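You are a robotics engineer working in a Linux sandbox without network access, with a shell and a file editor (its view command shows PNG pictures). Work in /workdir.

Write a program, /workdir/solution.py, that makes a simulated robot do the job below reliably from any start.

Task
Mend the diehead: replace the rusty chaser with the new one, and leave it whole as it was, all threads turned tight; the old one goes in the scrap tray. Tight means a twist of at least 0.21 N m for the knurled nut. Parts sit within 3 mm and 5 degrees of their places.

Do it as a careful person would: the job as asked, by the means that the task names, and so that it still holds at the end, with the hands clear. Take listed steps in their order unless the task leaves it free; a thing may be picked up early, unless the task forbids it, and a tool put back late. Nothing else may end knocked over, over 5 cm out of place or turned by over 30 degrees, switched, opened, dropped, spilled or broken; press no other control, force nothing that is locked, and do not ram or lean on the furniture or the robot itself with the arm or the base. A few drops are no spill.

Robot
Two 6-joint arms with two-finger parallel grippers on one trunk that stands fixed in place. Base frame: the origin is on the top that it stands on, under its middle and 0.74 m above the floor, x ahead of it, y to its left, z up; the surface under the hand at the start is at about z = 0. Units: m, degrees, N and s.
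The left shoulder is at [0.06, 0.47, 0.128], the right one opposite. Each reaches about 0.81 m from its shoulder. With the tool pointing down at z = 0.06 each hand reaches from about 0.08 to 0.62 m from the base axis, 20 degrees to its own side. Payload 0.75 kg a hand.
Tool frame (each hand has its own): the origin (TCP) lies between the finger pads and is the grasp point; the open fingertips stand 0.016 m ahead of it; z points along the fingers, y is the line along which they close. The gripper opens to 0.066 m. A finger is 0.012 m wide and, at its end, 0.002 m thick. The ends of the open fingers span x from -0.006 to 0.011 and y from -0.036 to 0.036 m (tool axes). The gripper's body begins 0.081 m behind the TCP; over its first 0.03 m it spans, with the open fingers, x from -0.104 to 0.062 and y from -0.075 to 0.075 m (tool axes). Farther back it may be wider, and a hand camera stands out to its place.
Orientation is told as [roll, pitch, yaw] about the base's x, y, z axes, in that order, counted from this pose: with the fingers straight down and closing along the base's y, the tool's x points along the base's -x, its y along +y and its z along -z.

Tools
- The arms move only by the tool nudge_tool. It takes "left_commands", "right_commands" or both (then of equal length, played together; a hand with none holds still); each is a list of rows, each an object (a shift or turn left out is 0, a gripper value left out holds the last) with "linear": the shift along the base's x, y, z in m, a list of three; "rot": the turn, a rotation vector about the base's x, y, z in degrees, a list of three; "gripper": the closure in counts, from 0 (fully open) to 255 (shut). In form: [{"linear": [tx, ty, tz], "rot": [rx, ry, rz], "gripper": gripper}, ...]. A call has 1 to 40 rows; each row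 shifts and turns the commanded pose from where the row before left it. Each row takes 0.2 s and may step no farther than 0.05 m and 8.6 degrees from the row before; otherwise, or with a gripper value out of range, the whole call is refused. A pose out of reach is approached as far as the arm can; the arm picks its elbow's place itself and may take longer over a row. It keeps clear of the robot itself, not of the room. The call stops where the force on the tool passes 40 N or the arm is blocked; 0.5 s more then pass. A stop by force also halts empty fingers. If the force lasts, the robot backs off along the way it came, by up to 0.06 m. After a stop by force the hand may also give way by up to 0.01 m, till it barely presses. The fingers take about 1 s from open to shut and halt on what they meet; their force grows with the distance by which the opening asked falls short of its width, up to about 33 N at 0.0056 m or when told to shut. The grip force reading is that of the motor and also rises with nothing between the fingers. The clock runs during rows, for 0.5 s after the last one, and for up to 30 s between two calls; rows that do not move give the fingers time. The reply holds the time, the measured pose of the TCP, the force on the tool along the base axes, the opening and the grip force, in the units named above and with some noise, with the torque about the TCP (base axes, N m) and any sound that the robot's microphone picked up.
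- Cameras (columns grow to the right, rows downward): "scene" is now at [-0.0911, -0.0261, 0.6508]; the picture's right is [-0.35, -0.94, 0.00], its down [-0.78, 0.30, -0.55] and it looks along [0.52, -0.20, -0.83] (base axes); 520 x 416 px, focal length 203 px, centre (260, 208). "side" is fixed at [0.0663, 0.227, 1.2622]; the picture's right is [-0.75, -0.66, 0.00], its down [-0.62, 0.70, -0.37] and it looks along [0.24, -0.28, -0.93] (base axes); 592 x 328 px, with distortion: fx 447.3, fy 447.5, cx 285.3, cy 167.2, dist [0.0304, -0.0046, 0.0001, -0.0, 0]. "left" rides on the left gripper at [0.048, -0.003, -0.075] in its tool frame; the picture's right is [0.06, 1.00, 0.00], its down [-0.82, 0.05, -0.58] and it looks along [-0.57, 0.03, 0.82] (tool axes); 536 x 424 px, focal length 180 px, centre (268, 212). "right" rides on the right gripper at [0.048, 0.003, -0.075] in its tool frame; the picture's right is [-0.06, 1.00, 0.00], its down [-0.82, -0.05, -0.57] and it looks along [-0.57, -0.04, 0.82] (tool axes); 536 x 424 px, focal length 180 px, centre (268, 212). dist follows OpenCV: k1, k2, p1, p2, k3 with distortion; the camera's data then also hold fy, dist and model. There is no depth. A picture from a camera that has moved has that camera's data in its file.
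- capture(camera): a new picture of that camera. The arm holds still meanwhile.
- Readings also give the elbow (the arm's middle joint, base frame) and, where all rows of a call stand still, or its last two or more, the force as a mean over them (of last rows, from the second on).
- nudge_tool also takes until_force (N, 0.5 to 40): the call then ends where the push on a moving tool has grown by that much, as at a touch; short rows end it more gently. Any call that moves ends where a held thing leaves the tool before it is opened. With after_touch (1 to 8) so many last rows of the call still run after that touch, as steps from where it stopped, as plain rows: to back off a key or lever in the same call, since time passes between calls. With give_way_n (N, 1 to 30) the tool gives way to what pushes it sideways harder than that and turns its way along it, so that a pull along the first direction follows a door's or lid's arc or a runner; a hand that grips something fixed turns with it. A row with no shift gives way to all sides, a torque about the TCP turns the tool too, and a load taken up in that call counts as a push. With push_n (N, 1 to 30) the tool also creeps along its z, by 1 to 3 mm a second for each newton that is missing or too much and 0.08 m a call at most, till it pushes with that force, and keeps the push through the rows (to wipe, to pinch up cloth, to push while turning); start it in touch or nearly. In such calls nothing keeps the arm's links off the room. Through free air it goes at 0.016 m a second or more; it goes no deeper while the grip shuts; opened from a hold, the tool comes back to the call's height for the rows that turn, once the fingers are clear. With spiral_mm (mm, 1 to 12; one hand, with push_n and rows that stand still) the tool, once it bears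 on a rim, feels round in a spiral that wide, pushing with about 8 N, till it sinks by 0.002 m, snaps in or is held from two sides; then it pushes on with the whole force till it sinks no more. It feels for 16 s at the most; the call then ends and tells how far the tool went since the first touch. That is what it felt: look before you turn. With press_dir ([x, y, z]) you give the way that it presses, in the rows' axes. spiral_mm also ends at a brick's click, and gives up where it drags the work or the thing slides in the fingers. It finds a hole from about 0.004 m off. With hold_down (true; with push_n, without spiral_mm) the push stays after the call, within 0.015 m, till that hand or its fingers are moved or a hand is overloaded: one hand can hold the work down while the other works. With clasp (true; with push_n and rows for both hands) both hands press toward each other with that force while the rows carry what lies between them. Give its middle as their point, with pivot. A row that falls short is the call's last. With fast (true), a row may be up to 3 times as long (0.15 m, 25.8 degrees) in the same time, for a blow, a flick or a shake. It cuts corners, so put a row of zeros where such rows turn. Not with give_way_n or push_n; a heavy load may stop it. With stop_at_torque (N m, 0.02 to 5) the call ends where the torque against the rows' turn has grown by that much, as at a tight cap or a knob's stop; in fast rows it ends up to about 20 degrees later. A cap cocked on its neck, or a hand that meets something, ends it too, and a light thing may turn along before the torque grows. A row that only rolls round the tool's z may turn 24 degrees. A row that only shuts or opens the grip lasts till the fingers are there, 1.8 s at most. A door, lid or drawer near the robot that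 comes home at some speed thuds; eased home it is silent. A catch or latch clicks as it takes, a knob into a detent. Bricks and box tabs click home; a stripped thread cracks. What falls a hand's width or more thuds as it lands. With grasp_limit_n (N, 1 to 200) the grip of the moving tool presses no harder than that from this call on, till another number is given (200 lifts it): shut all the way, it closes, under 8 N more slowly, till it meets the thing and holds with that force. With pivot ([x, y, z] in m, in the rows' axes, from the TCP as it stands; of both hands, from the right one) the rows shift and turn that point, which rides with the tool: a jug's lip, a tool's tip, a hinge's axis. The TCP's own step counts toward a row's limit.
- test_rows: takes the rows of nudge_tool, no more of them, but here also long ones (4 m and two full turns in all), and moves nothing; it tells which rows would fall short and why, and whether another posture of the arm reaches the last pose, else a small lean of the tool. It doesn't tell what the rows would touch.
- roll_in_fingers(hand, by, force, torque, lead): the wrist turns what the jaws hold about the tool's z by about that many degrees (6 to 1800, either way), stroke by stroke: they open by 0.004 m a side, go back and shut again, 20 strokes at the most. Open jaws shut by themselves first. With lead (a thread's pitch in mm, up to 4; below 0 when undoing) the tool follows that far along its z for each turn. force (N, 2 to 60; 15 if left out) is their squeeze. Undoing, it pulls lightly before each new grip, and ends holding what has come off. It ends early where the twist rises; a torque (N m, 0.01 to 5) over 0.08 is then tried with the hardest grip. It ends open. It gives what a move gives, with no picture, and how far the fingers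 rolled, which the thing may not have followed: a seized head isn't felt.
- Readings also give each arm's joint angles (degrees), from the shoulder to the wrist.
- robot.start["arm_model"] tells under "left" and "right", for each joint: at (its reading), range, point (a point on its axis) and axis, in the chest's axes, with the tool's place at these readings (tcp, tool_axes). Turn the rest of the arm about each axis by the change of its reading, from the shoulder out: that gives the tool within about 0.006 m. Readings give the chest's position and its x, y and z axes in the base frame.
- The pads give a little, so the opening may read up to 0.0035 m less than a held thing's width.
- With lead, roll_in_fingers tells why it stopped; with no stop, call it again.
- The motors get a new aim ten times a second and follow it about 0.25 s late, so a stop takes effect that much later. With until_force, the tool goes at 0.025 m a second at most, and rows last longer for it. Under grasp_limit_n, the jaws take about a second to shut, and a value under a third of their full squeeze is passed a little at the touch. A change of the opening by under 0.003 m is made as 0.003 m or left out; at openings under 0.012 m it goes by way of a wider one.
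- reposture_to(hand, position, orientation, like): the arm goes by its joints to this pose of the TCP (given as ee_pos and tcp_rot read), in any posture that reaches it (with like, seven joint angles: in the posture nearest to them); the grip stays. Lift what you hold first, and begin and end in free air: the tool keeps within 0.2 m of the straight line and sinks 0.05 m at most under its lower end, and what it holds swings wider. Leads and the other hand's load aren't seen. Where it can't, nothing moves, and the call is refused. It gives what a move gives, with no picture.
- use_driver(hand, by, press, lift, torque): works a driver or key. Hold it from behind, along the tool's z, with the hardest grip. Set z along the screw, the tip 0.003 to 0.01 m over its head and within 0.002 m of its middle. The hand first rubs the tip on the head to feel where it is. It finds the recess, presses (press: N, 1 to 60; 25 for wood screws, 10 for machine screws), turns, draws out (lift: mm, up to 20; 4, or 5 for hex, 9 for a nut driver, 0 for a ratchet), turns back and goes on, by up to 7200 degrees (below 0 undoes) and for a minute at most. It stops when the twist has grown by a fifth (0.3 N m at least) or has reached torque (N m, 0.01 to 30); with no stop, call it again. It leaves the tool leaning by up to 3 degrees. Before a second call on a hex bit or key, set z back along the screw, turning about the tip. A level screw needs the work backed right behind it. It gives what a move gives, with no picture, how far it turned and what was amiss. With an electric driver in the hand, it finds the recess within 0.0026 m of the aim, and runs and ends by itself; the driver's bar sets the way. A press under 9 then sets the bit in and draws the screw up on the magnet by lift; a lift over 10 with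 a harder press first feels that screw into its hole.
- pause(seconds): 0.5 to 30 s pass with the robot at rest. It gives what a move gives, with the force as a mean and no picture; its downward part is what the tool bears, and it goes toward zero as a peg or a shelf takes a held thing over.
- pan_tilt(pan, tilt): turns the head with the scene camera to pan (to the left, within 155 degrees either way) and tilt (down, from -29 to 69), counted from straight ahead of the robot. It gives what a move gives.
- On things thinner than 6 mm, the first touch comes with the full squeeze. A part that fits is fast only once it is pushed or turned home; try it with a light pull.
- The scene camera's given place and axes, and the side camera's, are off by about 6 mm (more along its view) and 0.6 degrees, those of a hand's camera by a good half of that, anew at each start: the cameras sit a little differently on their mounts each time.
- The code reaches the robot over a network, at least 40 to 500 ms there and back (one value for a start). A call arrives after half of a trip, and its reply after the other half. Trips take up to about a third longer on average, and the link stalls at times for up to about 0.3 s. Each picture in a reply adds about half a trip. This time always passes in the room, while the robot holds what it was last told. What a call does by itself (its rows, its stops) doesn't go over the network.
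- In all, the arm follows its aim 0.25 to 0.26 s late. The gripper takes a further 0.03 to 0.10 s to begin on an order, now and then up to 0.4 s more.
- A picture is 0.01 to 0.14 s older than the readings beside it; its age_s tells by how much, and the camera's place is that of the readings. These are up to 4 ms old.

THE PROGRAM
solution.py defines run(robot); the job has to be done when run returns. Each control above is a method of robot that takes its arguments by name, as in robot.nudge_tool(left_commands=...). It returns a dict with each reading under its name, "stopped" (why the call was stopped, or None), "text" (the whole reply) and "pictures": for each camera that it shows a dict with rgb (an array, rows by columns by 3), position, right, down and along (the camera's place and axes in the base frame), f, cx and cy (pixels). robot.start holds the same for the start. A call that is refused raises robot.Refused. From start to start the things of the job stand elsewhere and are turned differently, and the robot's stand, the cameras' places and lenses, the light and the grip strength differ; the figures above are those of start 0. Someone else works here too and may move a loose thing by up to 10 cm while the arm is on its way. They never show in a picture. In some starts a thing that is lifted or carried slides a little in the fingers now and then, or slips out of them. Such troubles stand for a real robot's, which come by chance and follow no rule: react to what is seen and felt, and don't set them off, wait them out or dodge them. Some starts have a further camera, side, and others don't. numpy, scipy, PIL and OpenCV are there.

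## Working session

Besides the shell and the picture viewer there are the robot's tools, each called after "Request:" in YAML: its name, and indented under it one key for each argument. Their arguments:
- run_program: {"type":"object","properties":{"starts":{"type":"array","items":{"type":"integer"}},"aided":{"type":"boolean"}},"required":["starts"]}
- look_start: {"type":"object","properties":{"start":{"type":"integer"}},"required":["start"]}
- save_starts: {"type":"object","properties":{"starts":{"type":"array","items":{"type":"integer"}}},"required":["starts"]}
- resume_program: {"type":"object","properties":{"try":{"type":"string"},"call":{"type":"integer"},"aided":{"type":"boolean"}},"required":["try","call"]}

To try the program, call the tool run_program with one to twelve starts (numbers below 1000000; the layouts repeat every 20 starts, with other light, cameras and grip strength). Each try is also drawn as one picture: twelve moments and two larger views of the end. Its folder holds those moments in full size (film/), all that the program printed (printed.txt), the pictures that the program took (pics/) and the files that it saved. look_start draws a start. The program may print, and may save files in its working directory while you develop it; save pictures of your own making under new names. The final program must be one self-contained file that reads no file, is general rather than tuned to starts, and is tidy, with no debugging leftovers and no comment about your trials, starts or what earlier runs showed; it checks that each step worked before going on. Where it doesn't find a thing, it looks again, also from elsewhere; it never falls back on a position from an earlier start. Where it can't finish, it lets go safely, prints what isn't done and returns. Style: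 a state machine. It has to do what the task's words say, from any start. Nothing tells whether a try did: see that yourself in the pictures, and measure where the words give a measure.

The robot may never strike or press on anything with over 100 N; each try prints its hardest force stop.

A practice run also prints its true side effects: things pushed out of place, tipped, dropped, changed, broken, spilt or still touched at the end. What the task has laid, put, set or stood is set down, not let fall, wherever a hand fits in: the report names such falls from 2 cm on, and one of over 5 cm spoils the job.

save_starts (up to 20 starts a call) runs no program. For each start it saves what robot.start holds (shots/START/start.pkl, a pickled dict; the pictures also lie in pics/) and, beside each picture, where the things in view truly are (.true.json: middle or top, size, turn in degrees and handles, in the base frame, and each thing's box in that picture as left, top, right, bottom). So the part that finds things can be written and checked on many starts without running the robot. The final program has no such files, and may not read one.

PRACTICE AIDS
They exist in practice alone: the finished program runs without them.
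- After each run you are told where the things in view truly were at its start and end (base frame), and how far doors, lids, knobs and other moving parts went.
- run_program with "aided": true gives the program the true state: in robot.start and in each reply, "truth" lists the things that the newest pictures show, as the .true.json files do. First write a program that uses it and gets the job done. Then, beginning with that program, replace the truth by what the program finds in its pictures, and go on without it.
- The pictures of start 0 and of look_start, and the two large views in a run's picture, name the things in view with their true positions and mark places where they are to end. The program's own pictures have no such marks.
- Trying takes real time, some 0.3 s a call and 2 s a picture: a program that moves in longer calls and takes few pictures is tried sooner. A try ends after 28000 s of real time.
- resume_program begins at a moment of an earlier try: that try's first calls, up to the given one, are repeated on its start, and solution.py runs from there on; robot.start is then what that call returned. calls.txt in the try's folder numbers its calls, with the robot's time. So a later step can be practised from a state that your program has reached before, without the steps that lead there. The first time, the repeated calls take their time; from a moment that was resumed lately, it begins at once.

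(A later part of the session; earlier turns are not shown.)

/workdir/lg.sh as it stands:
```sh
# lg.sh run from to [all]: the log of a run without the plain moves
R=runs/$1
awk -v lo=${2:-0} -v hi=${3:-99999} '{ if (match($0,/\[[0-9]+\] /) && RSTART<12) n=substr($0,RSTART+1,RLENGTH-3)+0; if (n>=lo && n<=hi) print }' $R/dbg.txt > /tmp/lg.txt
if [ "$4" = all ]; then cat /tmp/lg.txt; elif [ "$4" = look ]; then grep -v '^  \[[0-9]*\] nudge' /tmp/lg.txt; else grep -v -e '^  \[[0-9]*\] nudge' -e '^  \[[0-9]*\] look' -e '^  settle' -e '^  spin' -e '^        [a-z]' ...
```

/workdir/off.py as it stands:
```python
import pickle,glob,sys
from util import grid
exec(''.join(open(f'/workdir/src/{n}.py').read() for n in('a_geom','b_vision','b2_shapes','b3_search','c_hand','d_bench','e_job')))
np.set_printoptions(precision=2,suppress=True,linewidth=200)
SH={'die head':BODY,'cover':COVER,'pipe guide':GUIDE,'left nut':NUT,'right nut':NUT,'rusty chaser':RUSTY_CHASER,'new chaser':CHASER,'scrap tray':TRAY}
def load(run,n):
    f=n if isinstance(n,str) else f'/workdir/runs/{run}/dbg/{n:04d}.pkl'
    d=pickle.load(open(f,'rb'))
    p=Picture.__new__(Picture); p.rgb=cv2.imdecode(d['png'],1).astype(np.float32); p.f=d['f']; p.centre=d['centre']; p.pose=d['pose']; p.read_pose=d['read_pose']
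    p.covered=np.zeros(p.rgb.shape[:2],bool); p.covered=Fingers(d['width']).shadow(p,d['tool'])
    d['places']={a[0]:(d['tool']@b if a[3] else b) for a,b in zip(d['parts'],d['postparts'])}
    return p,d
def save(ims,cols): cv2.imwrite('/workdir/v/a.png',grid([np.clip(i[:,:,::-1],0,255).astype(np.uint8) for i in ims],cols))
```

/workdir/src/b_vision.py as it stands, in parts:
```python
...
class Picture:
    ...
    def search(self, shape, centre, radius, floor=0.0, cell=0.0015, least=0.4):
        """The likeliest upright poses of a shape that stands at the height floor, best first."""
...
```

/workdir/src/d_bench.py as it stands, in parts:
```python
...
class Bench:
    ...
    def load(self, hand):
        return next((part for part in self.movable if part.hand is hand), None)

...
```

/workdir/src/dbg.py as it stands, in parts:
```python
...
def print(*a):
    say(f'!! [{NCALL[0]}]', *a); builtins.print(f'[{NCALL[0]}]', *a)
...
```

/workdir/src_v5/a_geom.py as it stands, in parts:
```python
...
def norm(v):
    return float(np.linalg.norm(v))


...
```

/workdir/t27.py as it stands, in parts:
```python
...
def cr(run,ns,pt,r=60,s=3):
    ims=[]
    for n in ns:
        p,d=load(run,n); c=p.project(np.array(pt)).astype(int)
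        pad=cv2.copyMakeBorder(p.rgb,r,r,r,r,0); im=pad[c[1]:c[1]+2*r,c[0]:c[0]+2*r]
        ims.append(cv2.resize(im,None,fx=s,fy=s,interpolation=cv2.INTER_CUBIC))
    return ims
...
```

```bash
cd /workdir && W=260 sh lg.sh 042_start324 648 670 all | cut -c1-230; W=260 sh lg.sh 042_start324 720 727 all | cut -c1-200;  W=260 sh lg.sh 042_start324 744 755 all | cut -c1-200
```

```text
  [648] nudge 1  t=1418.2 r [0.3851, -0.1843, 0.037] [1.7, -0.3, 56.4] F[0.3, -0.1, 0.1] M[-0.03, 0.02, 0.0] w=0.0483 g=0.0
  [649] nudge 1  t=1419.5 r [0.385, -0.1842, 0.037] [1.7, -0.3, 56.4] F[0.5, 0.1, 1.9] M[-0.05, 0.0, 0.01] w=0.0287 g=32.9
  * [649] hold right nut right [ 0.1  0.  36.3] [-0.1  0. ] w=0.0287 g=32.9 q=[ 41.  23.  96.   2.  61. -17.]
  [650] nudge 7  t=1421.6 r [0.384, -0.1845, 0.0547] [1.9, 0.0, 56.5] F[-0.4, 0.9, -3.6] M[0.03, -0.12, 0.02] w=0.0289 g=33.1
  [651] look r [  27. -216.   54.] d [ 0.  -0.1 -0. ] [-0. -0. -0.] diehe:22/22 cover:0/0 leftn:0/0 right:2/24
       held right nut slide [-0.5  0.   2.2] [-0.  -1.2 -0. ] | err [0. 1. 9.] Tyaw -20.0 Ttilt 1
  [652] nudge 4  t=1423.4 r [0.3828, -0.185, 0.1299] [2.0, -0.1, 56.5] F[0.3, 0.0, -2.7] M[0.08, -0.08, 0.01] w=0.0289 g=33.5
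  [653] nudge 33  t=1430.7 r [0.3556, -0.0123, 0.1273] [-1.2, -1.8, -160.1] F[-4.3, -6.3, -2.1] M[0.08, -0.01, 0.0] w=0.0289 g=33.0
  [654] look r [ -1. -43. 127.] d [ 0.3 -0.2  0.5] [ 0.  -0.   0.1] diehe:35/43 cover:55/81 leftn:40/40 right:3/24
       held right nut slide [-0.5  0.   1.8] [ 0. -1.  0.] | err [-1. -1. 10.] Tyaw 122.0 Ttilt 1
  [655] nudge 5  t=1432.8 r [0.3565, -0.0129, 0.1239] [-2.1, -0.6, -160.4] F[2.2, 3.2, 7.5] M[-0.19, 0.11, 0.04] w=0.0289 g=33.4
  [656] look r [ -0. -44. 124.] d [-0.1 -0.3  0.2] [ 0. -0.  0.] diehe:40/44 cover:52/78 leftn:40/40 right:3/24
       held right nut slide [-0.3 -0.   1.3] [-0.  -0.7 -0. ] | err [-1. -2. 10.] Tyaw 122.0 Ttilt 2
  [657] nudge 4  t=1434.6 r [0.3589, -0.0117, 0.1236] [-2.5, -0.1, -160.6] F[0.0, 1.0, 16.2] M[-0.21, 0.1, 0.0] w=0.0289 g=33.2
  [658] nudge 2  t=1435.7 r [0.3588, -0.0115, 0.1235] [-2.1, -0.1, -160.8] F[-1.6, -1.0, 19.0] M[0.15, -0.17, 0.05] w=0.0289 g=33.0
  [659] nudge 2  t=1436.8 r [0.3581, -0.0117, 0.1231] [-2.2, -0.3, -160.8] F[1.8, 2.8, 24.6] M[0.06, -0.22, 0.02] w=0.0289 g=32.3
  [660] nudge 2  t=1437.9 r [0.3572, -0.0143, 0.1154] [-1.3, -1.0, -160.3] F[-0.6, -1.0, 28.8] M[0.11, 0.0, -0.01] w=0.0289 g=32.9
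  settle 3 [ 0.3 -0.6  0.9] [-0.1 -0.2  0.4]
  [661] nudge 7  t=1440.0 r [0.3573, -0.0143, 0.1152] [-1.2, -1.4, -160.5] F[-6.1, -9.1, 29.3] M[0.12, -0.09, 0.06] w=0.0289 g=33.2
  * [661] dip [  0.5 -45.5  78.7][-0. -0.][-6.1, -9.1, 29.3]
  [662] nudge 37 {'stop_at_torque': 0.15} t=1448.1 r [0.3573, -0.014, 0.0989] [3.7, -0.9, -86.9] F[2.0, 1.1, 19.6] M[0.02, -0.08, 0.07] w=0.0255 g=33.4
  spin 289/286 drift [  0.    0.6 -15.7] lean [ 5.5 -1.2] twist 0.07
  [663] nudge 6  t=1450.0 r [0.3581, -0.0146, 0.0969] [9.2, -1.2, -87.7] F[6.9, 8.9, 9.9] M[-0.21, 0.45, -0.01] w=0.0255 g=33.2
  * [663] dip [  8.2 -45.8  62.3][11.  -1.2][6.9, 8.9, 9.9]
  [664] nudge 7  t=1452.0 r [0.3584, -0.0153, 0.0951] [14.0, -1.1, -89.3] F[7.5, 10.0, 12.9] M[-0.2, 1.23, -0.01] w=0.0272 g=33.2
  * [664] dip [ 11.3 -46.1  61.7][15.6 -1.1][7.5, 10.0, 12.9]
  [665] nudge 8  t=1454.3 r [0.3588, -0.0161, 0.0931] [18.9, -1.0, -90.9] F[5.9, 7.9, 11.2] M[0.0, 1.29, 0.03] w=0.0302 g=32.6
  * [665] dip [ 14.4 -46.5  61.2][20.2 -1.2][5.9, 7.9, 11.2]
  [666] nudge 4  t=1455.8 r [0.3603, -0.0168, 0.0879] [23.7, -1.5, -93.1] F[-1.9, -1.4, 24.9] M[-0.12, 0.82, -0.02] w=0.0331 g=33.6
  * [666] dip [ 18.5 -47.5  57.7][24.6 -2.5][-1.9, -1.4, 24.9]
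  [667] nudge 1  t=1456.7 r [0.3606, -0.0173, 0.0875] [27.8, -1.2, -95.7] F[0.2, -0.6, 26.0] M[0.22, 2.13, 0.07] w=0.035 g=33.4
  [668] nudge 1  t=1457.8 r [0.3649, -0.0177, 0.0901] [29.3, -0.9, -96.1] F[0.1, -1.0, 25.8] M[0.15, 0.39, -0.06] w=0.046 g=0.1
  [669] nudge 9  t=1458.7 r [0.3642, -0.0179, 0.0907] [32.0, -0.9, -97.0] F[-2.5, -4.3, 19.9] M[0.1, 0.35, 0.15] w=0.0467 g=0.0
     >> right hand out of reach, approached as far as the arm can: row 1 (row 1: joint 6 at its end (1 is at the shoulder); short by 0.003 m and 2.0 degrees)
  * [669] dip [  6.4 -46.3  93.9][31.6 -4. ][-2.5, -4.3, 19.9]
  [670] nudge 40  t=1460.6 r [0.3603, -0.0108, 0.0924] [32.9, -12.5, -75.2] F[-1.1, -3.2, -0.7] M[0.07, -0.02, 0.02] w=0.0479 g=0.0
  STOP [670] stopped in row 7 (right hand): the arm was blocked (hand on something outside); the commanded pose is now the measured one [-1.1, -3.2, -0.7] [0.07, -0.02, 0.02]
  spin -21/-318 drift [-4.3  7.5  1.9] lean [34.2 -1.5] twist -0.02
  [720] nudge 2  t=1540.2 r [0.3556, -0.0126, 0.1144] [-1.2, -1.0, -160.6] F[-1.3, -3.3, -2.6] M[0.09, -0.08, -0.02] w=0.0287 g=32.6
  [721] nudge 2  t=1541.2 r [0.356, -0.0129, 0.1145] [-1.2, -1.0, -160.7] F[-1.8, -1.9, -2.8] M[0.1, -0.04, 0.0] w=0.0287 g=33.4
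  settle 13 [-0.4  0.9  1.6] [-0.2 -0.3 -0.1]
  [722] nudge 7  t=1543.3 r [0.3579, -0.0137, 0.1129] [-1.1, -1.1, -160.9] F[-1.8, -4.4, 4.1] M[0.06, -0.07, 0.01] w=0.0287 g=33.3
  * [722] dip [  1.9 -44.8  78. ][ 0.4 -0. ][-1.8, -4.4, 4.1]
  [723] nudge 37 {'stop_at_torque': 0.15} t=1551.4 r [0.3569, -0.0137, 0.1112] [-1.8, 0.8, -87.3] F[1.8, 1.9, 9.5] M[-0.13, 0.35, 0.06] w=0.0287 g=33.2
  spin 286/286 drift [-1.  -0.1 -1.8] lean [-0.  0.] twist 0.05
  [724] nudge 6  t=1553.3 r [0.3569, -0.0137, 0.1113] [-1.9, 1.1, -87.3] F[3.6, 6.4, -5.2] M[0.11, -0.22, -0.01] w=0.0287 g=33.4
  * [724] dip [  0.5 -44.6  76.3][-0.1  0.3][3.6, 6.4, -5.2]
  [725] nudge 2  t=1554.4 r [0.3569, -0.0137, 0.1116] [-2.6, 0.5, -87.2] F[1.2, 1.0, -21.2] M[0.25, -0.25, 0.04] w=0.0287 g=32.8
  [726] nudge 39  t=1563.0 r [0.3591, -0.0134, 0.1423] [-0.7, -0.5, -160.8] F[6.1, 7.4, -0.5] M[-0.02, 0.03, -0.02] w=0.0287 g=33.0
  [727] look r [  3. -44. 142.] d [ 0.1 -0.1  0.5] [ 0.  -0.1  0. ] diehe:47/52 cover:61/67 leftn:40/40 right:21/25
       held right nut slide [ 3.4 -0.  12.4] [ 0.   5.1 -0. ] | err [5. 1. 7.] Tyaw 44.0 Ttilt 2
  [744] nudge 2  t=1581.9 r [0.3572, -0.0122, 0.1249] [-1.4, -6.5, -160.2] F[-4.5, -2.6, 19.8] M[0.16, -0.05, 0.01] w=0.0287 g=33.3
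  [745] nudge 2  t=1583.0 r [0.3572, -0.0124, 0.1248] [-1.4, -6.8, -160.2] F[-4.4, -3.3, 19.5] M[0.1, -0.08, -0.02] w=0.0287 g=33.2
  settle 15 [-0.4  0.8 -1.2] [-0.   0.6 -0.2]
  [746] nudge 6  t=1584.9 r [0.359, -0.0117, 0.1218] [-1.6, -7.2, -160.3] F[-5.9, -4.7, 26.0] M[0.06, 0.04, -0.04] w=0.0287 g=33.0
  * [746] dip [  0.8 -43.2  73.8][-5.5 -1.7][-5.9, -4.7, 26.0]
  [747] nudge 37 {'stop_at_torque': 0.15} t=1595.4 r [0.3699, -0.0167, 0.1046] [-2.8, -1.7, -87.7] F[1.4, 3.3, 16.6] M[0.22, -0.31, 0.03] w=0.0279 g=33.2
  spin 287/286 drift [ 11.1  -5.  -16.6] lean [-0.9 -2.6] twist 0.03
  [748] nudge 6  t=1597.2 r [0.3674, -0.017, 0.1041] [1.0, -1.8, -88.2] F[-6.0, -2.8, 12.8] M[0.01, 0.12, -0.04] w=0.0279 g=32.9
  * [748] dip [ 12.8 -46.9  57.1][ 2.9 -2.4][-6.0, -2.8, 12.8]
  [749] nudge 7  t=1599.3 r [0.3664, -0.0171, 0.1034] [4.9, -1.5, -88.9] F[-1.9, 1.8, 12.1] M[-0.02, 0.09, -0.01] w=0.0279 g=32.6
  * [749] dip [ 15.  -46.3  57.1][ 6.8 -1.9][-1.9, 1.8, 12.1]
  [750] nudge 8  t=1601.6 r [0.3645, -0.0175, 0.1027] [8.7, -1.1, -89.8] F[-3.3, -1.3, 11.2] M[-0.12, 0.15, -0.04] w=0.0279 g=32.9
  * [750] dip [ 16.3 -46.1  57.3][10.6 -1.5][-3.3, -1.3, 11.2]
  [751] nudge 4  t=1603.1 r [0.3717, -0.0166, 0.0961] [13.1, -0.9, -91.3] F[-2.0, 1.4, 24.3] M[-0.18, 0.07, -0.04] w=0.0264 g=32.5
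  * [751] dip [ 26.9 -44.8  52. ][14.8 -1.5][-2.0, 1.4, 24.3]
  [752] nudge 1  t=1604.0 r [0.3746, -0.0163, 0.0896] [16.4, -0.7, -92.6] F[-4.3, 0.6, 20.7] M[-0.23, 0.21, -0.07] w=0.0251 g=32.8
  [753] nudge 1  t=1605.3 r [0.3845, -0.0178, 0.09] [17.7, 0.6, -94.5] F[0.4, 3.0, 15.0] M[0.26, 0.24, -0.07] w=0.0465 g=0.0
  [754] nudge 10  t=1608.0 r [0.3871, -0.0193, 0.0888] [21.2, 1.8, -96.4] F[-1.1, 3.8, 11.3] M[-0.12, 0.35, -0.04] w=0.0477 g=0.1
  * [754] dip [ 30.1 -49.   91.1][22.5 -0.6][-1.1, 3.8, 11.3]
  [755] nudge 40  t=1616.7 r [0.3978, -0.0273, 0.0855] [10.0, 14.7, -151.0] F[0.8, 0.6, 3.7] M[-0.02, 0.05, -0.04] w=0.0477 g=0.0
  spin -308/-306 drift [10.9 -8.4 -3.6] lean [19.1 -2. ] twist -0.03
```

```bash
cd /workdir && cat t27.py; python3 - <<'EOF'
import cv2,numpy as np
ims=[cv2.imread(f'/workdir/runs/042_start324/dbg/{n:04d}.jpg') for n in (647,651,656,707,727,729)]
ims=[i[200:620,330:750] for i in ims]
cv2.imwrite('/workdir/v/a.png',np.vstack([np.hstack(ims[:3]),np.hstack(ims[3:])]))
EOF
```

```text
from off import *
def cr(run,ns,pt,r=60,s=3):
    ims=[]
    for n in ns:
        p,d=load(run,n); c=p.project(np.array(pt)).astype(int)
        pad=cv2.copyMakeBorder(p.rgb,r,r,r,r,0); im=pad[c[1]:c[1]+2*r,c[0]:c[0]+2*r]
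        ims.append(cv2.resize(im,None,fx=s,fy=s,interpolation=cv2.INTER_CUBIC))
    return ims
if __name__=='__main__':
    save(cr('036_start6',[419,421,423,425,427],(-.02,.033,.053)),3)
```

View /workdir/v/a.png

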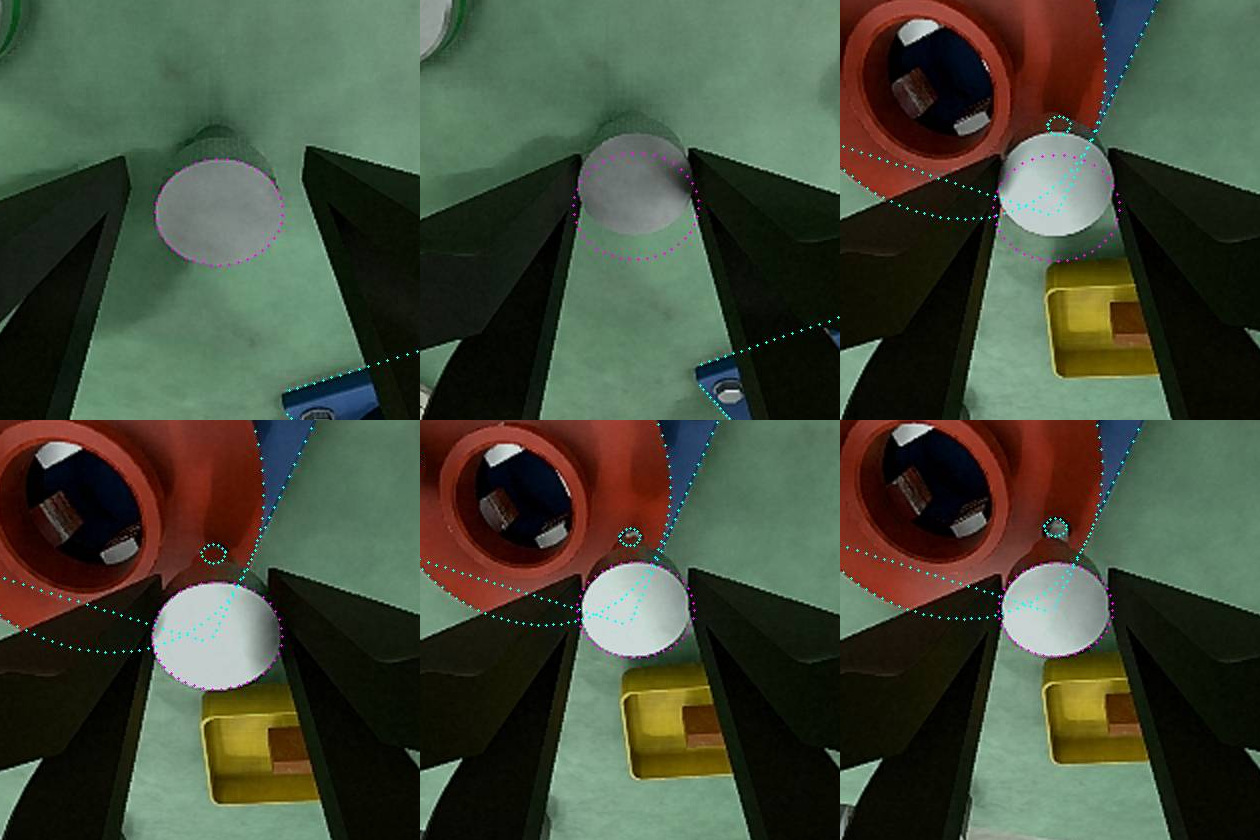

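```bash
cd /workdir && python3 - <<'EOF'
import re,glob,pickle,numpy as np
for f in sorted(glob.glob('runs/0[234]*/dbg.txt')):
    n=0; last=None
    for l in open(f):
        m=re.search(r'\[(\d+)\]',l[:14]); n=int(m.group(1)) if m else n
        m=re.search(r'held (.*) slide \[(.*?)\] \[(.*?)\] \| err \[(.*?)\].*Ttilt (\d+)',l)
        if m:
            s=np.array(m.group(2).split(),float); e=np.array(m.group(4).split(),float)
            if (abs(s).max()>2 or abs(e[2])>3) and (last is None or n-last>12): print(f[5:-8],n,m.group(1),s,m.group(3),e,m.group(5)); last=n
        m=re.search(r'let_go (.*chaser) \[(.*?)\] \[(.*?)\] \[(.*?)\]',l)
        if m and abs(float(m.group(2).split()[2]))>2.5: print(f[5:-8],n,l.strip())
print()
for f in sorted(glob.glob('runs/03[45]*/drives.pkl')+glob.glob('runs/04*/drives.pkl')):
    D=[d for d in pickle.load(open(f,'rb')) if not d['k'].get('touching')]
    F=np.array([d['F'] for d in D]); o=np.argsort(-abs(F[:,2]))[:4]
    print(f[5:-11],len(D),np.percentile(F[:,2],[1,99]).round(1),[(D[i]['n'],F[i,2]) for i in o], np.linalg.norm(F[:,:2],axis=1).max().round(1))
EOF
```

```text
021_start5 287 rusty chaser [ 3.4  0.3 -6. ]  0.1 -3.7  0.  [-3.  4.  6.] 3
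021_start5 294 * let_go rusty chaser [0. 0. 5.] [ 1.1 -0.4 -0. ] [-4.4, -3.9, 22.1]
021_start5 332 * let_go new chaser [ 4.6 -5.4  5.2] [-1.8 -1.   0.1] [3.4, -4.3, 4.4]
021_start5 349 new chaser [-2.4  0.1  1.9]  0.  -4.4 -0.  [-2.  3.  4.] 14
021_start5 357 * let_go new chaser [ 2.9 -3.6 12.1] [-1.7 -1.   0.1] [1.1, 1.3, 18.2]
021_start5 375 new chaser [-2.5  0.2  2.3]  0.  -3.9 -0.1 [-2.  3.  4.] 13
021_start5 390 * let_go new chaser [ 2.5 -2.6 10.7] [-1.6 -1.1  0. ] [1.7, 0.6, 19.4]
021_start5 408 new chaser [-2.5  0.   1.7]  0.  -4.1 -0.1 [-2.  3.  4.] 13
021_start5 418 * let_go new chaser [ 0.4 -1.5 11.5] [-0.5 -0.1  0.1] [-2.5, 4.6, 21.1]
021_start5 437 new chaser [-1.2 -0.  -3.8]  0.  -3.7 -0.3 [0. 1. 6.] 1
021_start5 460 new chaser [-1.6  0.1 -0.3]  0.  -1.8 -0.  [-0.  0.  4.] 1
021_start5 470 * let_go new chaser [ 3.9 -4.   8.8] [-1.6 -1.1  0. ] [0.5, 0.2, 14.9]
022_start0 280 rusty chaser [-2.6 -0.1  2.2] -0.  -4.3 -0.1 [-2.  1. -3.] 0
022_start5 248 cover [-2.2  0.1  0.4] -0.1 -9.9 -0.2 [-0.  0. -0.] 9
022_start5 316 new chaser [-0.2 -0.1 -4.1] -0.  -2.9 -0.  [-0.  0.  5.] 0
022_start5 450 new chaser [-1.2  0.1  2.2]  0.  -0.5 -0.1 [-0.  0.  0.] 1
022_start7 57 pipe guide [0.1 0.  2.5]  0.  -1.3  0.  [-0. -0.  1.] 0
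022_start7 288 rusty chaser [-1.4  0.1  4.3]  0.  -0.3 -0.2 [ 1. -2. -0.] 1
023_start0 279 rusty chaser [-3.  -0.   0.8] -0.  -6.3 -0.1 [-1.  1. -1.] 0
023_start0 340 cover [ 1.4 -0.1  5.6]  0.  -0.2 -0.2 [-0.  0.  1.] 1
023_start8 255 cover [-0.   0.   5.5]  0.  -0.4  1.  [-1. -1.  2.] 0
023_start8 321 new chaser [-1.8 -0.  -2.5]  0.  -4.4 -0.2 [ 0. -1.  4.] 0
024_start10 265 rusty chaser [-2.1 -0.   1.3] -0.  -4.8  0.1 [-1.  1. -1.] 0
024_start11 246 cover [-0.1  0.   5.2] -0.1 -0.3  0.4 [-0. -0. -0.] 0
024_start12 343 new chaser [-4.   0.2 -0.7]  0.  -9.9  0.  [ 1. -1.  6.] 1
024_start13 271 rusty chaser [-2.5  0.1  0.6]  0.  -5.3 -0.1 [-1.  0. -1.] 0
024_start13 310 new chaser [-1.9 -0.1 -3. ] -0.  -4.4  0.1 [ 0. -1.  3.] 0
024_start14 294 rusty chaser [-2.3  0.   0.3]  0.  -4.6 -0.  [-1. -0. -1.] 0
024_start14 331 new chaser [-1.8 -0.1 -2.6]  0.  -4.3 -0.1 [ 1. -1.  3.] 0
024_start14 343 * let_go new chaser [ 2.1 -1.5  8.8] [-1.9 -1.3 -0. ] [6.3, -7.3, 14.6]
024_start2 285 rusty chaser [-2.4  0.   0.9] -0.  -5.1 -0.  [-0.  1. -1.] 0
024_start4 282 cover [-0.  -0.1  2.4] -0.1  0.3 -0.2 [-0.  0.  0.] 1
024_start4 366 new chaser [-1.5 -0.  -2.8]  0.  -3.3 -0.1 [-0. -1.  3.] 0
024_start4 538 right nut [0.3 0.  2.3] -0.   0.4  0.  [-0. -1.  0.] 0
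024_start6 311 rusty chaser [-1.2  0.   3.6]  0.  -2.7 -0.  [-1. -0.  0.] 1
024_start9 315 new chaser [-1.5 -0.1 -0.2] -0.  -4.1 -0.1 [-0. -1.  4.] 1
024_start9 325 * let_go new chaser [-0.3  0.2  7.7] [-1.5 -1.1  0.1] [1.3, -3.2, 15.7]
025_start16 255 cover [0.5 0.  4.7]  0.   0.2 -1.  [ 0.  0. -0.] 1
026_start1 158 left nut [-2.2 -0.   0.8]  0.  -3.9  0.  [ 0. -0. -1.] 4
027_start1 764 * let_go new chaser [ 0.   0.  -2.8] [-0.  -0.2  0. ] [-0.1, 0.5, 0.7]
027_start17 70 pipe guide [-0.4 -0.1  2.1]  0.  -1.5  0.  [-1. -2.  1.] 1
027_start17 379 cover [ 0.6 -0.   6.2]  0.  -0.1 -0.2 [ 0.  0. -0.] 0
027_start17 644 pipe guide [ 0.3 -0.1  4.4] -0.  -0.1 -0.  [-1. -1. -0.] 0
027_start2 157 left nut [-2.7  0.1  0.6]  0.  -4.7  0.  [-1.  1.  0.] 4
027_start3 702 cover [-0.4 -0.   4.3]  0.  -1.2  0.  [-1.  6. -6.] 9
034_start200 533 cover [ 0.1 -0.1  5.7] 0.  0.1 1.  [ 0. -0. -0.] 0
034_start201 257 right nut [-3.4 -0.  -0.2] -0.  -6.4 -0.  [-0. -0. -0.] 5
034_start201 382 cover [ 0.4 -0.   6.4] 0.1 0.2 0.5 [-0. -1. -0.] 0
034_start207 289 cover [-0.2 -0.   6.3] -0.1 -0.9 -0.7 [-0.  0.  1.] 0
034_start211 272 cover [ 0.2 -0.   4.6] -0.   0.  -0.1 [-1. -0.  1.] 0
040_start311 282 cover [-0.1  0.   6. ] -0.  -0.3  1.2 [-1. -1.  1.] 1
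040_start312 157 left nut [ 3.1  0.  -4. ]  0.   6.1 -0.  [-0. -6.  6.] 1
040_start312 403 * let_go new chaser [0.3 0.6 3.8] [ 0.2 -0.2 -0.2] [1.0, -3.9, 12.4]
041_start313 250 right nut [-3.5 -0.   1.1]  0.  -6.6  0.  [-2. -0. -2.] 6
041_start316 277 cover [0.2 0.1 6.5] 0.1 0.1 0.9 [-0.  1. -1.] 0
041_start316 614 right nut [0.2 0.  6. ] -0.  -0.3 -0.  [0. 0. 1.] 0
042_start317 387 * let_go rusty chaser [0.  0.  2.9] [ 0.5 -0.2 -0. ] [-0.7, 1.3, 14.5]
042_start322 339 * let_go rusty chaser [0.  0.  4.8] [ 0.3 -0.7 -0. ] [-2.8, -4.2, 13.4]
042_start322 431 left nut [0.3 0.  2.7]  0.   0.2 -0.  [ 0.  0. -0.] 1
042_start324 651 right nut [-0.5  0.   2.2] -0.  -1.2 -0.  [0. 1. 9.] 1
042_start324 727 right nut [ 3.4 -0.  12.4]  0.   5.1 -0.  [5. 1. 7.] 2

034_start200 339 [-5.6  2.2] [(415, np.float64(-7.6)), (529, np.float64(-7.4)), (531, np.float64(-7.1)), (532, np.float64(-5.8))] 8.9
034_start201 278 [-6.3  2.3] [(378, np.float64(-7.6)), (288, np.float64(-6.8)), (380, np.float64(-6.3)), (381, np.float64(-6.3))] 9.5
034_start202 263 [-6.1  2.2] [(364, np.float64(-7.4)), (366, np.float64(-6.4)), (371, np.float64(-6.2)), (274, np.float64(-6.1))] 11.3
034_start203 233 [-6.6  2.3] [(365, np.float64(-6.8)), (363, np.float64(-6.8)), (370, np.float64(-6.6)), (371, np.float64(-6.5))] 9.7
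034_start207 266 [-7.2  2.3] [(394, np.float64(-8.6)), (435, np.float64(-7.8)), (283, np.float64(-7.5)), (437, np.float64(-7.0))] 9.9
034_start209 243 [-6.8  2.7] [(362, np.float64(-7.5)), (275, np.float64(-6.9)), (369, np.float64(-6.9)), (364, np.float64(-6.6))] 9.9
034_start210 190 [-6.7  2.5] [(325, np.float64(-7.1)), (327, np.float64(-7.1)), (240, np.float64(-6.7)), (334, np.float64(-6.6))] 9.9
034_start211 252 [-6.8  2.2] [(358, np.float64(-7.8)), (360, np.float64(-7.7)), (368, np.float64(-6.9)), (366, np.float64(-6.8))] 9.4
035_start212 240 [-6.3  1.9] [(347, np.float64(-8.2)), (349, np.float64(-7.0)), (354, np.float64(-6.7)), (258, np.float64(-5.7))] 9.1
035_start213 261 [-7.   2.3] [(357, np.float64(-7.7)), (265, np.float64(-7.2)), (264, np.float64(-7.1)), (359, np.float64(-6.9))] 10.8
035_start214 253 [-7.   2.1] [(376, np.float64(-8.3)), (287, np.float64(-7.3)), (286, np.float64(-7.2)), (384, np.float64(-6.8))] 9.7
035_start215 245 [-7.5  2.2] [(361, np.float64(-8.4)), (363, np.float64(-7.8)), (368, np.float64(-7.7)), (276, np.float64(-7.3))] 10.4
035_start216 235 [-7.2  2.1] [(364, np.float64(-7.9)), (275, np.float64(-7.6)), (362, np.float64(-7.2)), (274, np.float64(-7.2))] 9.0
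035_start217 324 [-6.5  2.1] [(462, np.float64(-8.0)), (272, np.float64(-6.8)), (271, np.float64(-6.6)), (464, np.float64(-6.6))] 10.1
035_start218 238 [-6.9  2.1] [(384, np.float64(-8.5)), (425, np.float64(-8.0)), (254, np.float64(-7.0)), (427, np.float64(-6.7))] 10.5
035_start219 271 [-7.   2.4] [(320, np.float64(-7.7)), (432, np.float64(-7.4)), (437, np.float64(-7.2)), (321, np.float64(-6.9))] 7.4
040_start310 267 [-6.9  2. ] [(378, np.float64(-7.5)), (285, np.float64(-7.4)), (383, np.float64(-7.4)), (284, np.float64(-6.6))] 11.6
040_start311 547 [-3.   9.9] [(758, np.float64(26.6)), (759, np.float64(11.3)), (704, np.float64(10.7)), (701, np.float64(10.7))] 10.0
040_start312 337 [-5.5  2. ] [(418, np.float64(-7.8)), (417, np.float64(-6.9)), (420, np.float64(-6.9)), (422, np.float64(-5.5))] 8.9
041_start313 249 [-6.3  2.1] [(361, np.float64(-7.4)), (363, np.float64(-7.0)), (274, np.float64(-6.3)), (369, np.float64(-6.3))] 9.9
041_start314 280 [-6.9  2.3] [(401, np.float64(-7.9)), (424, np.float64(-7.6)), (426, np.float64(-7.3)), (279, np.float64(-6.8))] 9.7
041_start315 244 [-6.7  2.4] [(284, np.float64(-8.0)), (370, np.float64(-7.8)), (368, np.float64(-7.0)), (283, np.float64(-6.4))] 9.5
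041_start316 300 [-5.9  2.4] [(361, np.float64(-7.9)), (363, np.float64(-7.6)), (369, np.float64(-7.3)), (271, np.float64(-5.9))] 9.8
042_start317 331 [-6.5  2.2] [(469, np.float64(-8.3)), (467, np.float64(-7.0)), (475, np.float64(-6.7)), (478, np.float64(-6.5))] 9.9
042_start318 236 [-6.4  2.3] [(270, np.float64(-7.0)), (362, np.float64(-7.0)), (364, np.float64(-6.5)), (371, np.float64(-6.1))] 9.7
042_start319 236 [-5.8  2.1] [(365, np.float64(-7.5)), (367, np.float64(-6.3)), (260, np.float64(-6.2)), (374, np.float64(-5.2))] 8.9
042_start320 274 [-7.  2.] [(273, np.float64(-7.5)), (371, np.float64(-7.2)), (378, np.float64(-7.1)), (373, np.float64(-6.9))] 9.0
042_start321 232 [-6.8  2.3] [(260, np.float64(-7.2)), (261, np.float64(-7.0)), (344, np.float64(-6.9)), (346, np.float64(-6.7))] 9.4
042_start322 319 [-5.9  2.2] [(397, np.float64(-7.1)), (399, np.float64(-6.1)), (404, np.float64(-6.1)), (296, np.float64(-5.9))] 9.6
042_start323 406 [-6.   2.5] [(703, np.float64(-7.6)), (710, np.float64(-7.5)), (566, np.float64(-7.4)), (705, np.float64(-6.6))] 8.2
042_start324 442 [-7.1 22.8] [(660, np.float64(28.8)), (741, np.float64(26.2)), (739, np.float64(25.4)), (659, np.float64(24.6))] 9.6
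042_start325 236 [-3.1  2.2] [(62, np.float64(-3.4)), (32, np.float64(-3.2)), (24, np.float64(-3.1)), (65, np.float64(-3.0))] 8.1
042_start326 244 [-7.2  2.1] [(290, np.float64(-7.7)), (384, np.float64(-7.5)), (382, np.float64(-7.4)), (291, np.float64(-6.9))] 10.7
```

```bash
cd /workdir && W=170 sh lg.sh 042_start323 230 565 | grep -v -e 'seek' -e '^CK' -e survey | cut -c1-170
```

```text
       held right nut slide [ 0.7  0.1 -0.6] [ 0.   1.6 -0. ] | err [-0. -2.  2.] Tyaw 33.0 Ttilt 0
  * [232] spot right nut base [232. 208.] yaw -119
  STOP [233] stopped in row 6 (left hand): the held thing left the tool; the commanded pose is now the measured one [-0.9, -0.6, -0.3] [0.06, -0.03, 0.01]
     >> heard: thud
!! [233] remove_nuts: the left hand was stopped: stopped in row 6 (left hand): the held thing left the tool; the commanded pose is now the measured one
!! [235] LOST right nut last [-50.  88.] [([-243.0, 68.0, 20.0], 127.0, 0), ([0.0, -46.0, 112.0], 33.0, 0)]
  * [256] examine True right nut mid [ 37. 103.  20.] tilt 180 z [-0. -0. -1.] x [-0.75 -0.66  0.01] seated False | err [ 0. -1.  0.] Tyaw 168.0 Ttilt 180
  * [258] plan_rescue left grip 3 slant 42 -> place [-288.  150.   15.] tilt 90 slant 48
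!! [258] remove_nuts: the left hand can't get near [0.047 0.1   0.16 ]
!! [258] LOST right nut last [ 37. 103.] [([-243.0, 68.0, 20.0], 127.0, 0), ([37.0, 104.0, 20.0], 168.0, 180)]
  * [278] examine True right nut mid [ 37. 103.  20.] tilt 179 z [-0.   -0.02 -1.  ] x [-0.11 -0.99  0.02] seated False | err [ 0. -1.  0.] Tyaw 168.0 Ttilt 180
  * [280] plan_rescue left grip 3 slant 41 -> place [-288.  150.   15.] tilt 90 slant 48
!! [280] remove_nuts: the left hand can't get near [0.045 0.097 0.16 ]
!! [280] LOST right nut last [ 37. 104.] [([-243.0, 68.0, 20.0], 127.0, 0), ([37.0, 104.0, 20.0], 168.0, 180)]
  * [300] examine True right nut mid [ 37. 104.  20.] tilt 179 z [-0.01  0.01 -1.  ] x [-0.73  0.68  0.02] seated False | err [-0. -0.  0.] Tyaw 168.0 Ttilt 180
  * [302] plan_rescue left grip 2 slant 1 -> place [-212.  158.   40.] tilt 180 slant 0
  * let_go right nut [0. 0. 0.] [-0.3  0.1  0. ] [-0.4, 7.5, 21.8]
  * [343] examine True right nut mid [-211.  157.   20.] tilt 180 z [ 0.01 -0.   -1.  ] x [ 0.99 -0.12  0.01] seated False | err [-0. -0.  0.] Tyaw -179.0 Ttilt 180
  * [345] plan_rescue left grip 3 slant 54 -> place [-312.  133.   15.] tilt 90 slant 36
  * let_go right nut [0. 0. 2.] [-0. -0.  0.] [0.5, -0.3, 0.8]
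  * [386] examine True right nut mid [-308.  142.   13.] tilt 76 z [0.01 0.97 0.24] x [-0.   -0.24  0.97] seated False | err [-2.  1.  1.] Tyaw -89.0 Ttilt 76
  * [388] plan_rescue left grip 2 slant 46 -> place [-212.  158.    0.] tilt 0 slant 30
!! [397] remove_nuts: the fingers didn't close on the right nut
!! [399] LOST right nut last [-308.  123.] [([-243.0, 68.0, 20.0], 127.0, 0), ([-306.0, 141.0, 12.0], -89.0, 76)]
  * [421] examine True right nut mid [-309.  142.   13.] tilt 76 z [-0.07  0.97  0.24] x [ 0.02 -0.24  0.97] seated False | err [-3.  1.  1.] Tyaw -89.0 Ttilt 76
  * [424] plan_rescue left grip 1 slant 28 -> place [ 25. 119.   0.] tilt 0 slant 48
!! [434] remove_nuts: the left hand can't get near [0.033 0.114 0.16 ]
  * [436] spot right nut base [216.6 207.2] yaw -177
  * let_go right nut [ 0.   0.  -1.3] [-0.2 -0.2  0. ] [0.5, 1.3, 7.0]
!! [444] LOST right nut last [-78. 119.] [([-243.0, 68.0, 20.0], 127.0, 0), ([-61.0, 120.0, 56.0], 177.0, 77)]
  * [466] examine True right nut mid [-60. 120.  13.] tilt 76 z [0.97 0.08 0.24] x [-0.23 -0.02  0.97] seated False | err [1. 1. 1.] Tyaw -176.0 Ttilt 76
  * [468] plan_rescue left grip 1 slant 28 -> place [ 17. 118.   0.] tilt 0 slant 48
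!! [478] remove_nuts: the left hand can't get near [0.028 0.112 0.16 ]
  * [480] spot right nut base [300.6 206.6] yaw -175
  * let_go right nut [0.  0.  0.2] [-0.  -0.2  0. ] [0.9, 0.3, 9.2]
!! [488] LOST right nut last [  6. 120.] [([-243.0, 68.0, 20.0], 127.0, 0), ([24.0, 122.0, 52.0], -176.0, 76)]
  * [509] examine True right nut mid [ 25. 122.  13.] tilt 76 z [0.96 0.11 0.25] x [-0.24 -0.03  0.97] seated False | err [0. 0. 1.] Tyaw -175.0 Ttilt 76
  * [511] plan_rescue left grip 1 slant 46 -> place [-59. 121.   0.] tilt 0 slant 30
  * let_go right nut [0.  0.  0.3] [ 0.1 -0.7 -0. ] [-6.0, 1.8, 16.5]
  * [553] sight right nut True 40/40 | err [-0.  0.  0.] Tyaw -150.0 Ttilt 0
  * [555] sight right nut True 40/40 | err [0. 1. 0.] Tyaw -150.0 Ttilt 0
  * [555] confirm right nut True [-58.8 121.6]
  * [555] examine True right nut mid [-59. 122.  20.] tilt 0 z [0. 0. 1.] x [-0.87 -0.49  0.  ] seated False | err [ 0.  1. -0.] Tyaw -150.0 Ttilt 0
  * [555] locate right nut
  * [558] sight cover True 112/121 | err [ 0.  0. -0.] Tyaw -90.0 Ttilt 0
  * [562] sight cover True 88/105 | err [ 0.  0. -0.] Tyaw -90.0 Ttilt 0
  * [564] hold cover left [ 1.3  0.  24.7] [-0.4  0. ] w=0.0528 g=32.8 q=[ 58.  23.  85.  -0.  71. -29.]
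```

```bash
cd /workdir && W=330 sh lg.sh 042_start325 172 275 | grep -v -e 'seek' -e '^CK' | cut -c1-330; python3 - <<'EOF'
from t27 import *
ns=[n for n in range(181,191) if glob.glob(f'/workdir/runs/042_start325/dbg/{n:04d}.pkl')]
ms=[n for n in range(192,225) if glob.glob(f'/workdir/runs/042_start325/dbg/{n:04d}.pkl')]
print(ns,ms)
save(cr('042_start325',ns[:5],(0,0,0.06),r=40)+cr('042_start325',ms[-5:],(-.013,-.293,0.01),r=40),5)
EOF
```

```text
  * [173] dip [-0.8 44.  78. ][-0.3  0.2][0.4, 0.3, -3.0]
  STOP [174] stopped in row 4 (left hand): the held thing left the tool; the commanded pose is now the measured one [0.3, -0.2, -2.6] [-0.04, -0.07, 0.0]
!! [174] remove_nuts: the left hand was stopped: stopped in row 4 (left hand): the held thing left the tool; the commanded pose is now the measured one
!! [176] LOST left nut last [-0. 42.] [([0.0, 45.0, 93.0], 111.0, 0), ([0.0, -45.0, 86.0], -90.0, 0)]
  * [179] sits left nut False
  * [189] survey steel cpu 50.4 n=2 [-2. -0. 24.] t164 s0.12 f0.45 o1.0; [-112.  214.   12.] t76 s-0.02 f-0.09 o0.2; [ -1. -32. 122.] t62 s-0.24 f-0.28 o1.0; [-1. -1. 24.] t161 s0.13 f0.47 o1.0; [  3. -74.  57.] t144 s-0.08 f-0.57 o1.0; [ 95. 213.  13.] t76 s-0.05 f-0.20 o0.2;
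  * [199] survey steel cpu 11.2 n=0 [-3.  1. 21.] t27 s0.02 f0.12 o1.0;
  * [199] examine False left nut mid [-1. -1. 24.] tilt 161 z [-0.33  0.   -0.94] x [-0.47 -0.87  0.17] seated False | err [-2. -3. -6.] Tyaw -56.0 Ttilt 180
  * [210] survey steel cpu 23.1 n=3 [ -82. -281.   20.] t1 s0.20 f0.38 o0.4; [  58. -272.   20.] t0 s0.18 f0.41 o0.8; [ -54. -247.   45.] t30 s0.02 f0.06 o0.8; [  58. -267.   41.] t79 s0.14 f0.39 o0.8; [ 132. -288.   13.] t76 s0.06 f0.19 o0.8; [ -11. -262.   22.] t13 s0.12 f0.34 o0.8;
  * [220] survey steel cpu 15.5 n=0 [  61. -292.   20.] t179 s0.47 f0.69 o0.4; [  60. -292.   20.] t179 s0.49 f0.70 o0.4; [  61. -291.   20.] t179 s0.48 f0.69 o0.4; [  61. -290.   20.] t179 s0.48 f0.70 o0.4;
  * [220] examine False left nut mid [  58. -267.   41.] tilt 79 z [-0.43  0.88  0.2 ] x [-0.87 -0.35 -0.34] seated False | err [  58. -222.  -45.] Tyaw -90.0 Ttilt 0
  * [230] survey steel cpu 7.3 n=1 [ -10. -293.   20.] t179 s0.57 f0.66 o1.0; [ -59. -283.   20.] t0 s0.05 f0.09 o1.0;
  * [230] examine True left nut mid [ -10. -293.   20.] tilt 179 z [ 0.01 -0.   -1.  ] x [ 0.99 -0.13  0.01] seated False | err [ -10. -248.  -66.] Tyaw -90.0 Ttilt 0
  * [232] plan_rescue right grip 2 slant 54 -> place [-131. -190.   15.] tilt 90 slant 36
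!! [239] remove_nuts: the fingers didn't close on the left nut
!! [241] LOST left nut last [ -10. -293.] [([1.0, 2.0, 30.0], -56.0, 180), ([0.0, -45.0, 86.0], -90.0, 0)]
  * [252] survey steel cpu 19.0 n=5 [ -12. -295.   20.] t179 s0.43 f0.77 o1.0; [ -13. -294.   20.] t179 s0.44 f0.78 o1.0; [  56. -293.   20.] t0 s0.41 f0.56 o0.8; [ 136. -292.   20.] t180 s0.11 f0.26 o1.0; [ -94. -306.   12.] t76 s0.37 f0.67 o1.0; [   6. -478.   12.] t76 s-0.06 f-0.25 o0.2;
  * [262] survey steel cpu 14.9 n=4 [ -11. -294.   20.] t179 s0.63 f0.72 o1.0; [ -13. -292.   20.] t179 s0.65 f0.73 o1.0; [ -15. -293.   20.] t180 s0.66 f0.73 o1.0; [ -12. -293.   20.] t179 s0.66 f0.75 o1.0;
  * [262] examine True left nut mid [ -12. -293.   20.] tilt 179 z [ 0.01  0.02 -1.  ] x [0.61 0.79 0.02] seated False | err [ -12. -248.  -66.] Tyaw -90.0 Ttilt 0
  * [264] plan_rescue right grip 2 slant 35 -> place [-131. -190.   15.] tilt 90 slant 54
!! [271] remove_nuts: the fingers didn't close on the left nut
!! [273] LOST left nut last [ -13. -293.] [([1.0, 2.0, 30.0], -56.0, 180), ([0.0, -45.0, 86.0], -90.0, 0)]
[181, 183, 185, 187, 189] [193, 195, 197, 199, 202, 204, 206, 208, 210, 212, 214, 216, 218, 220, 222, 224]
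```

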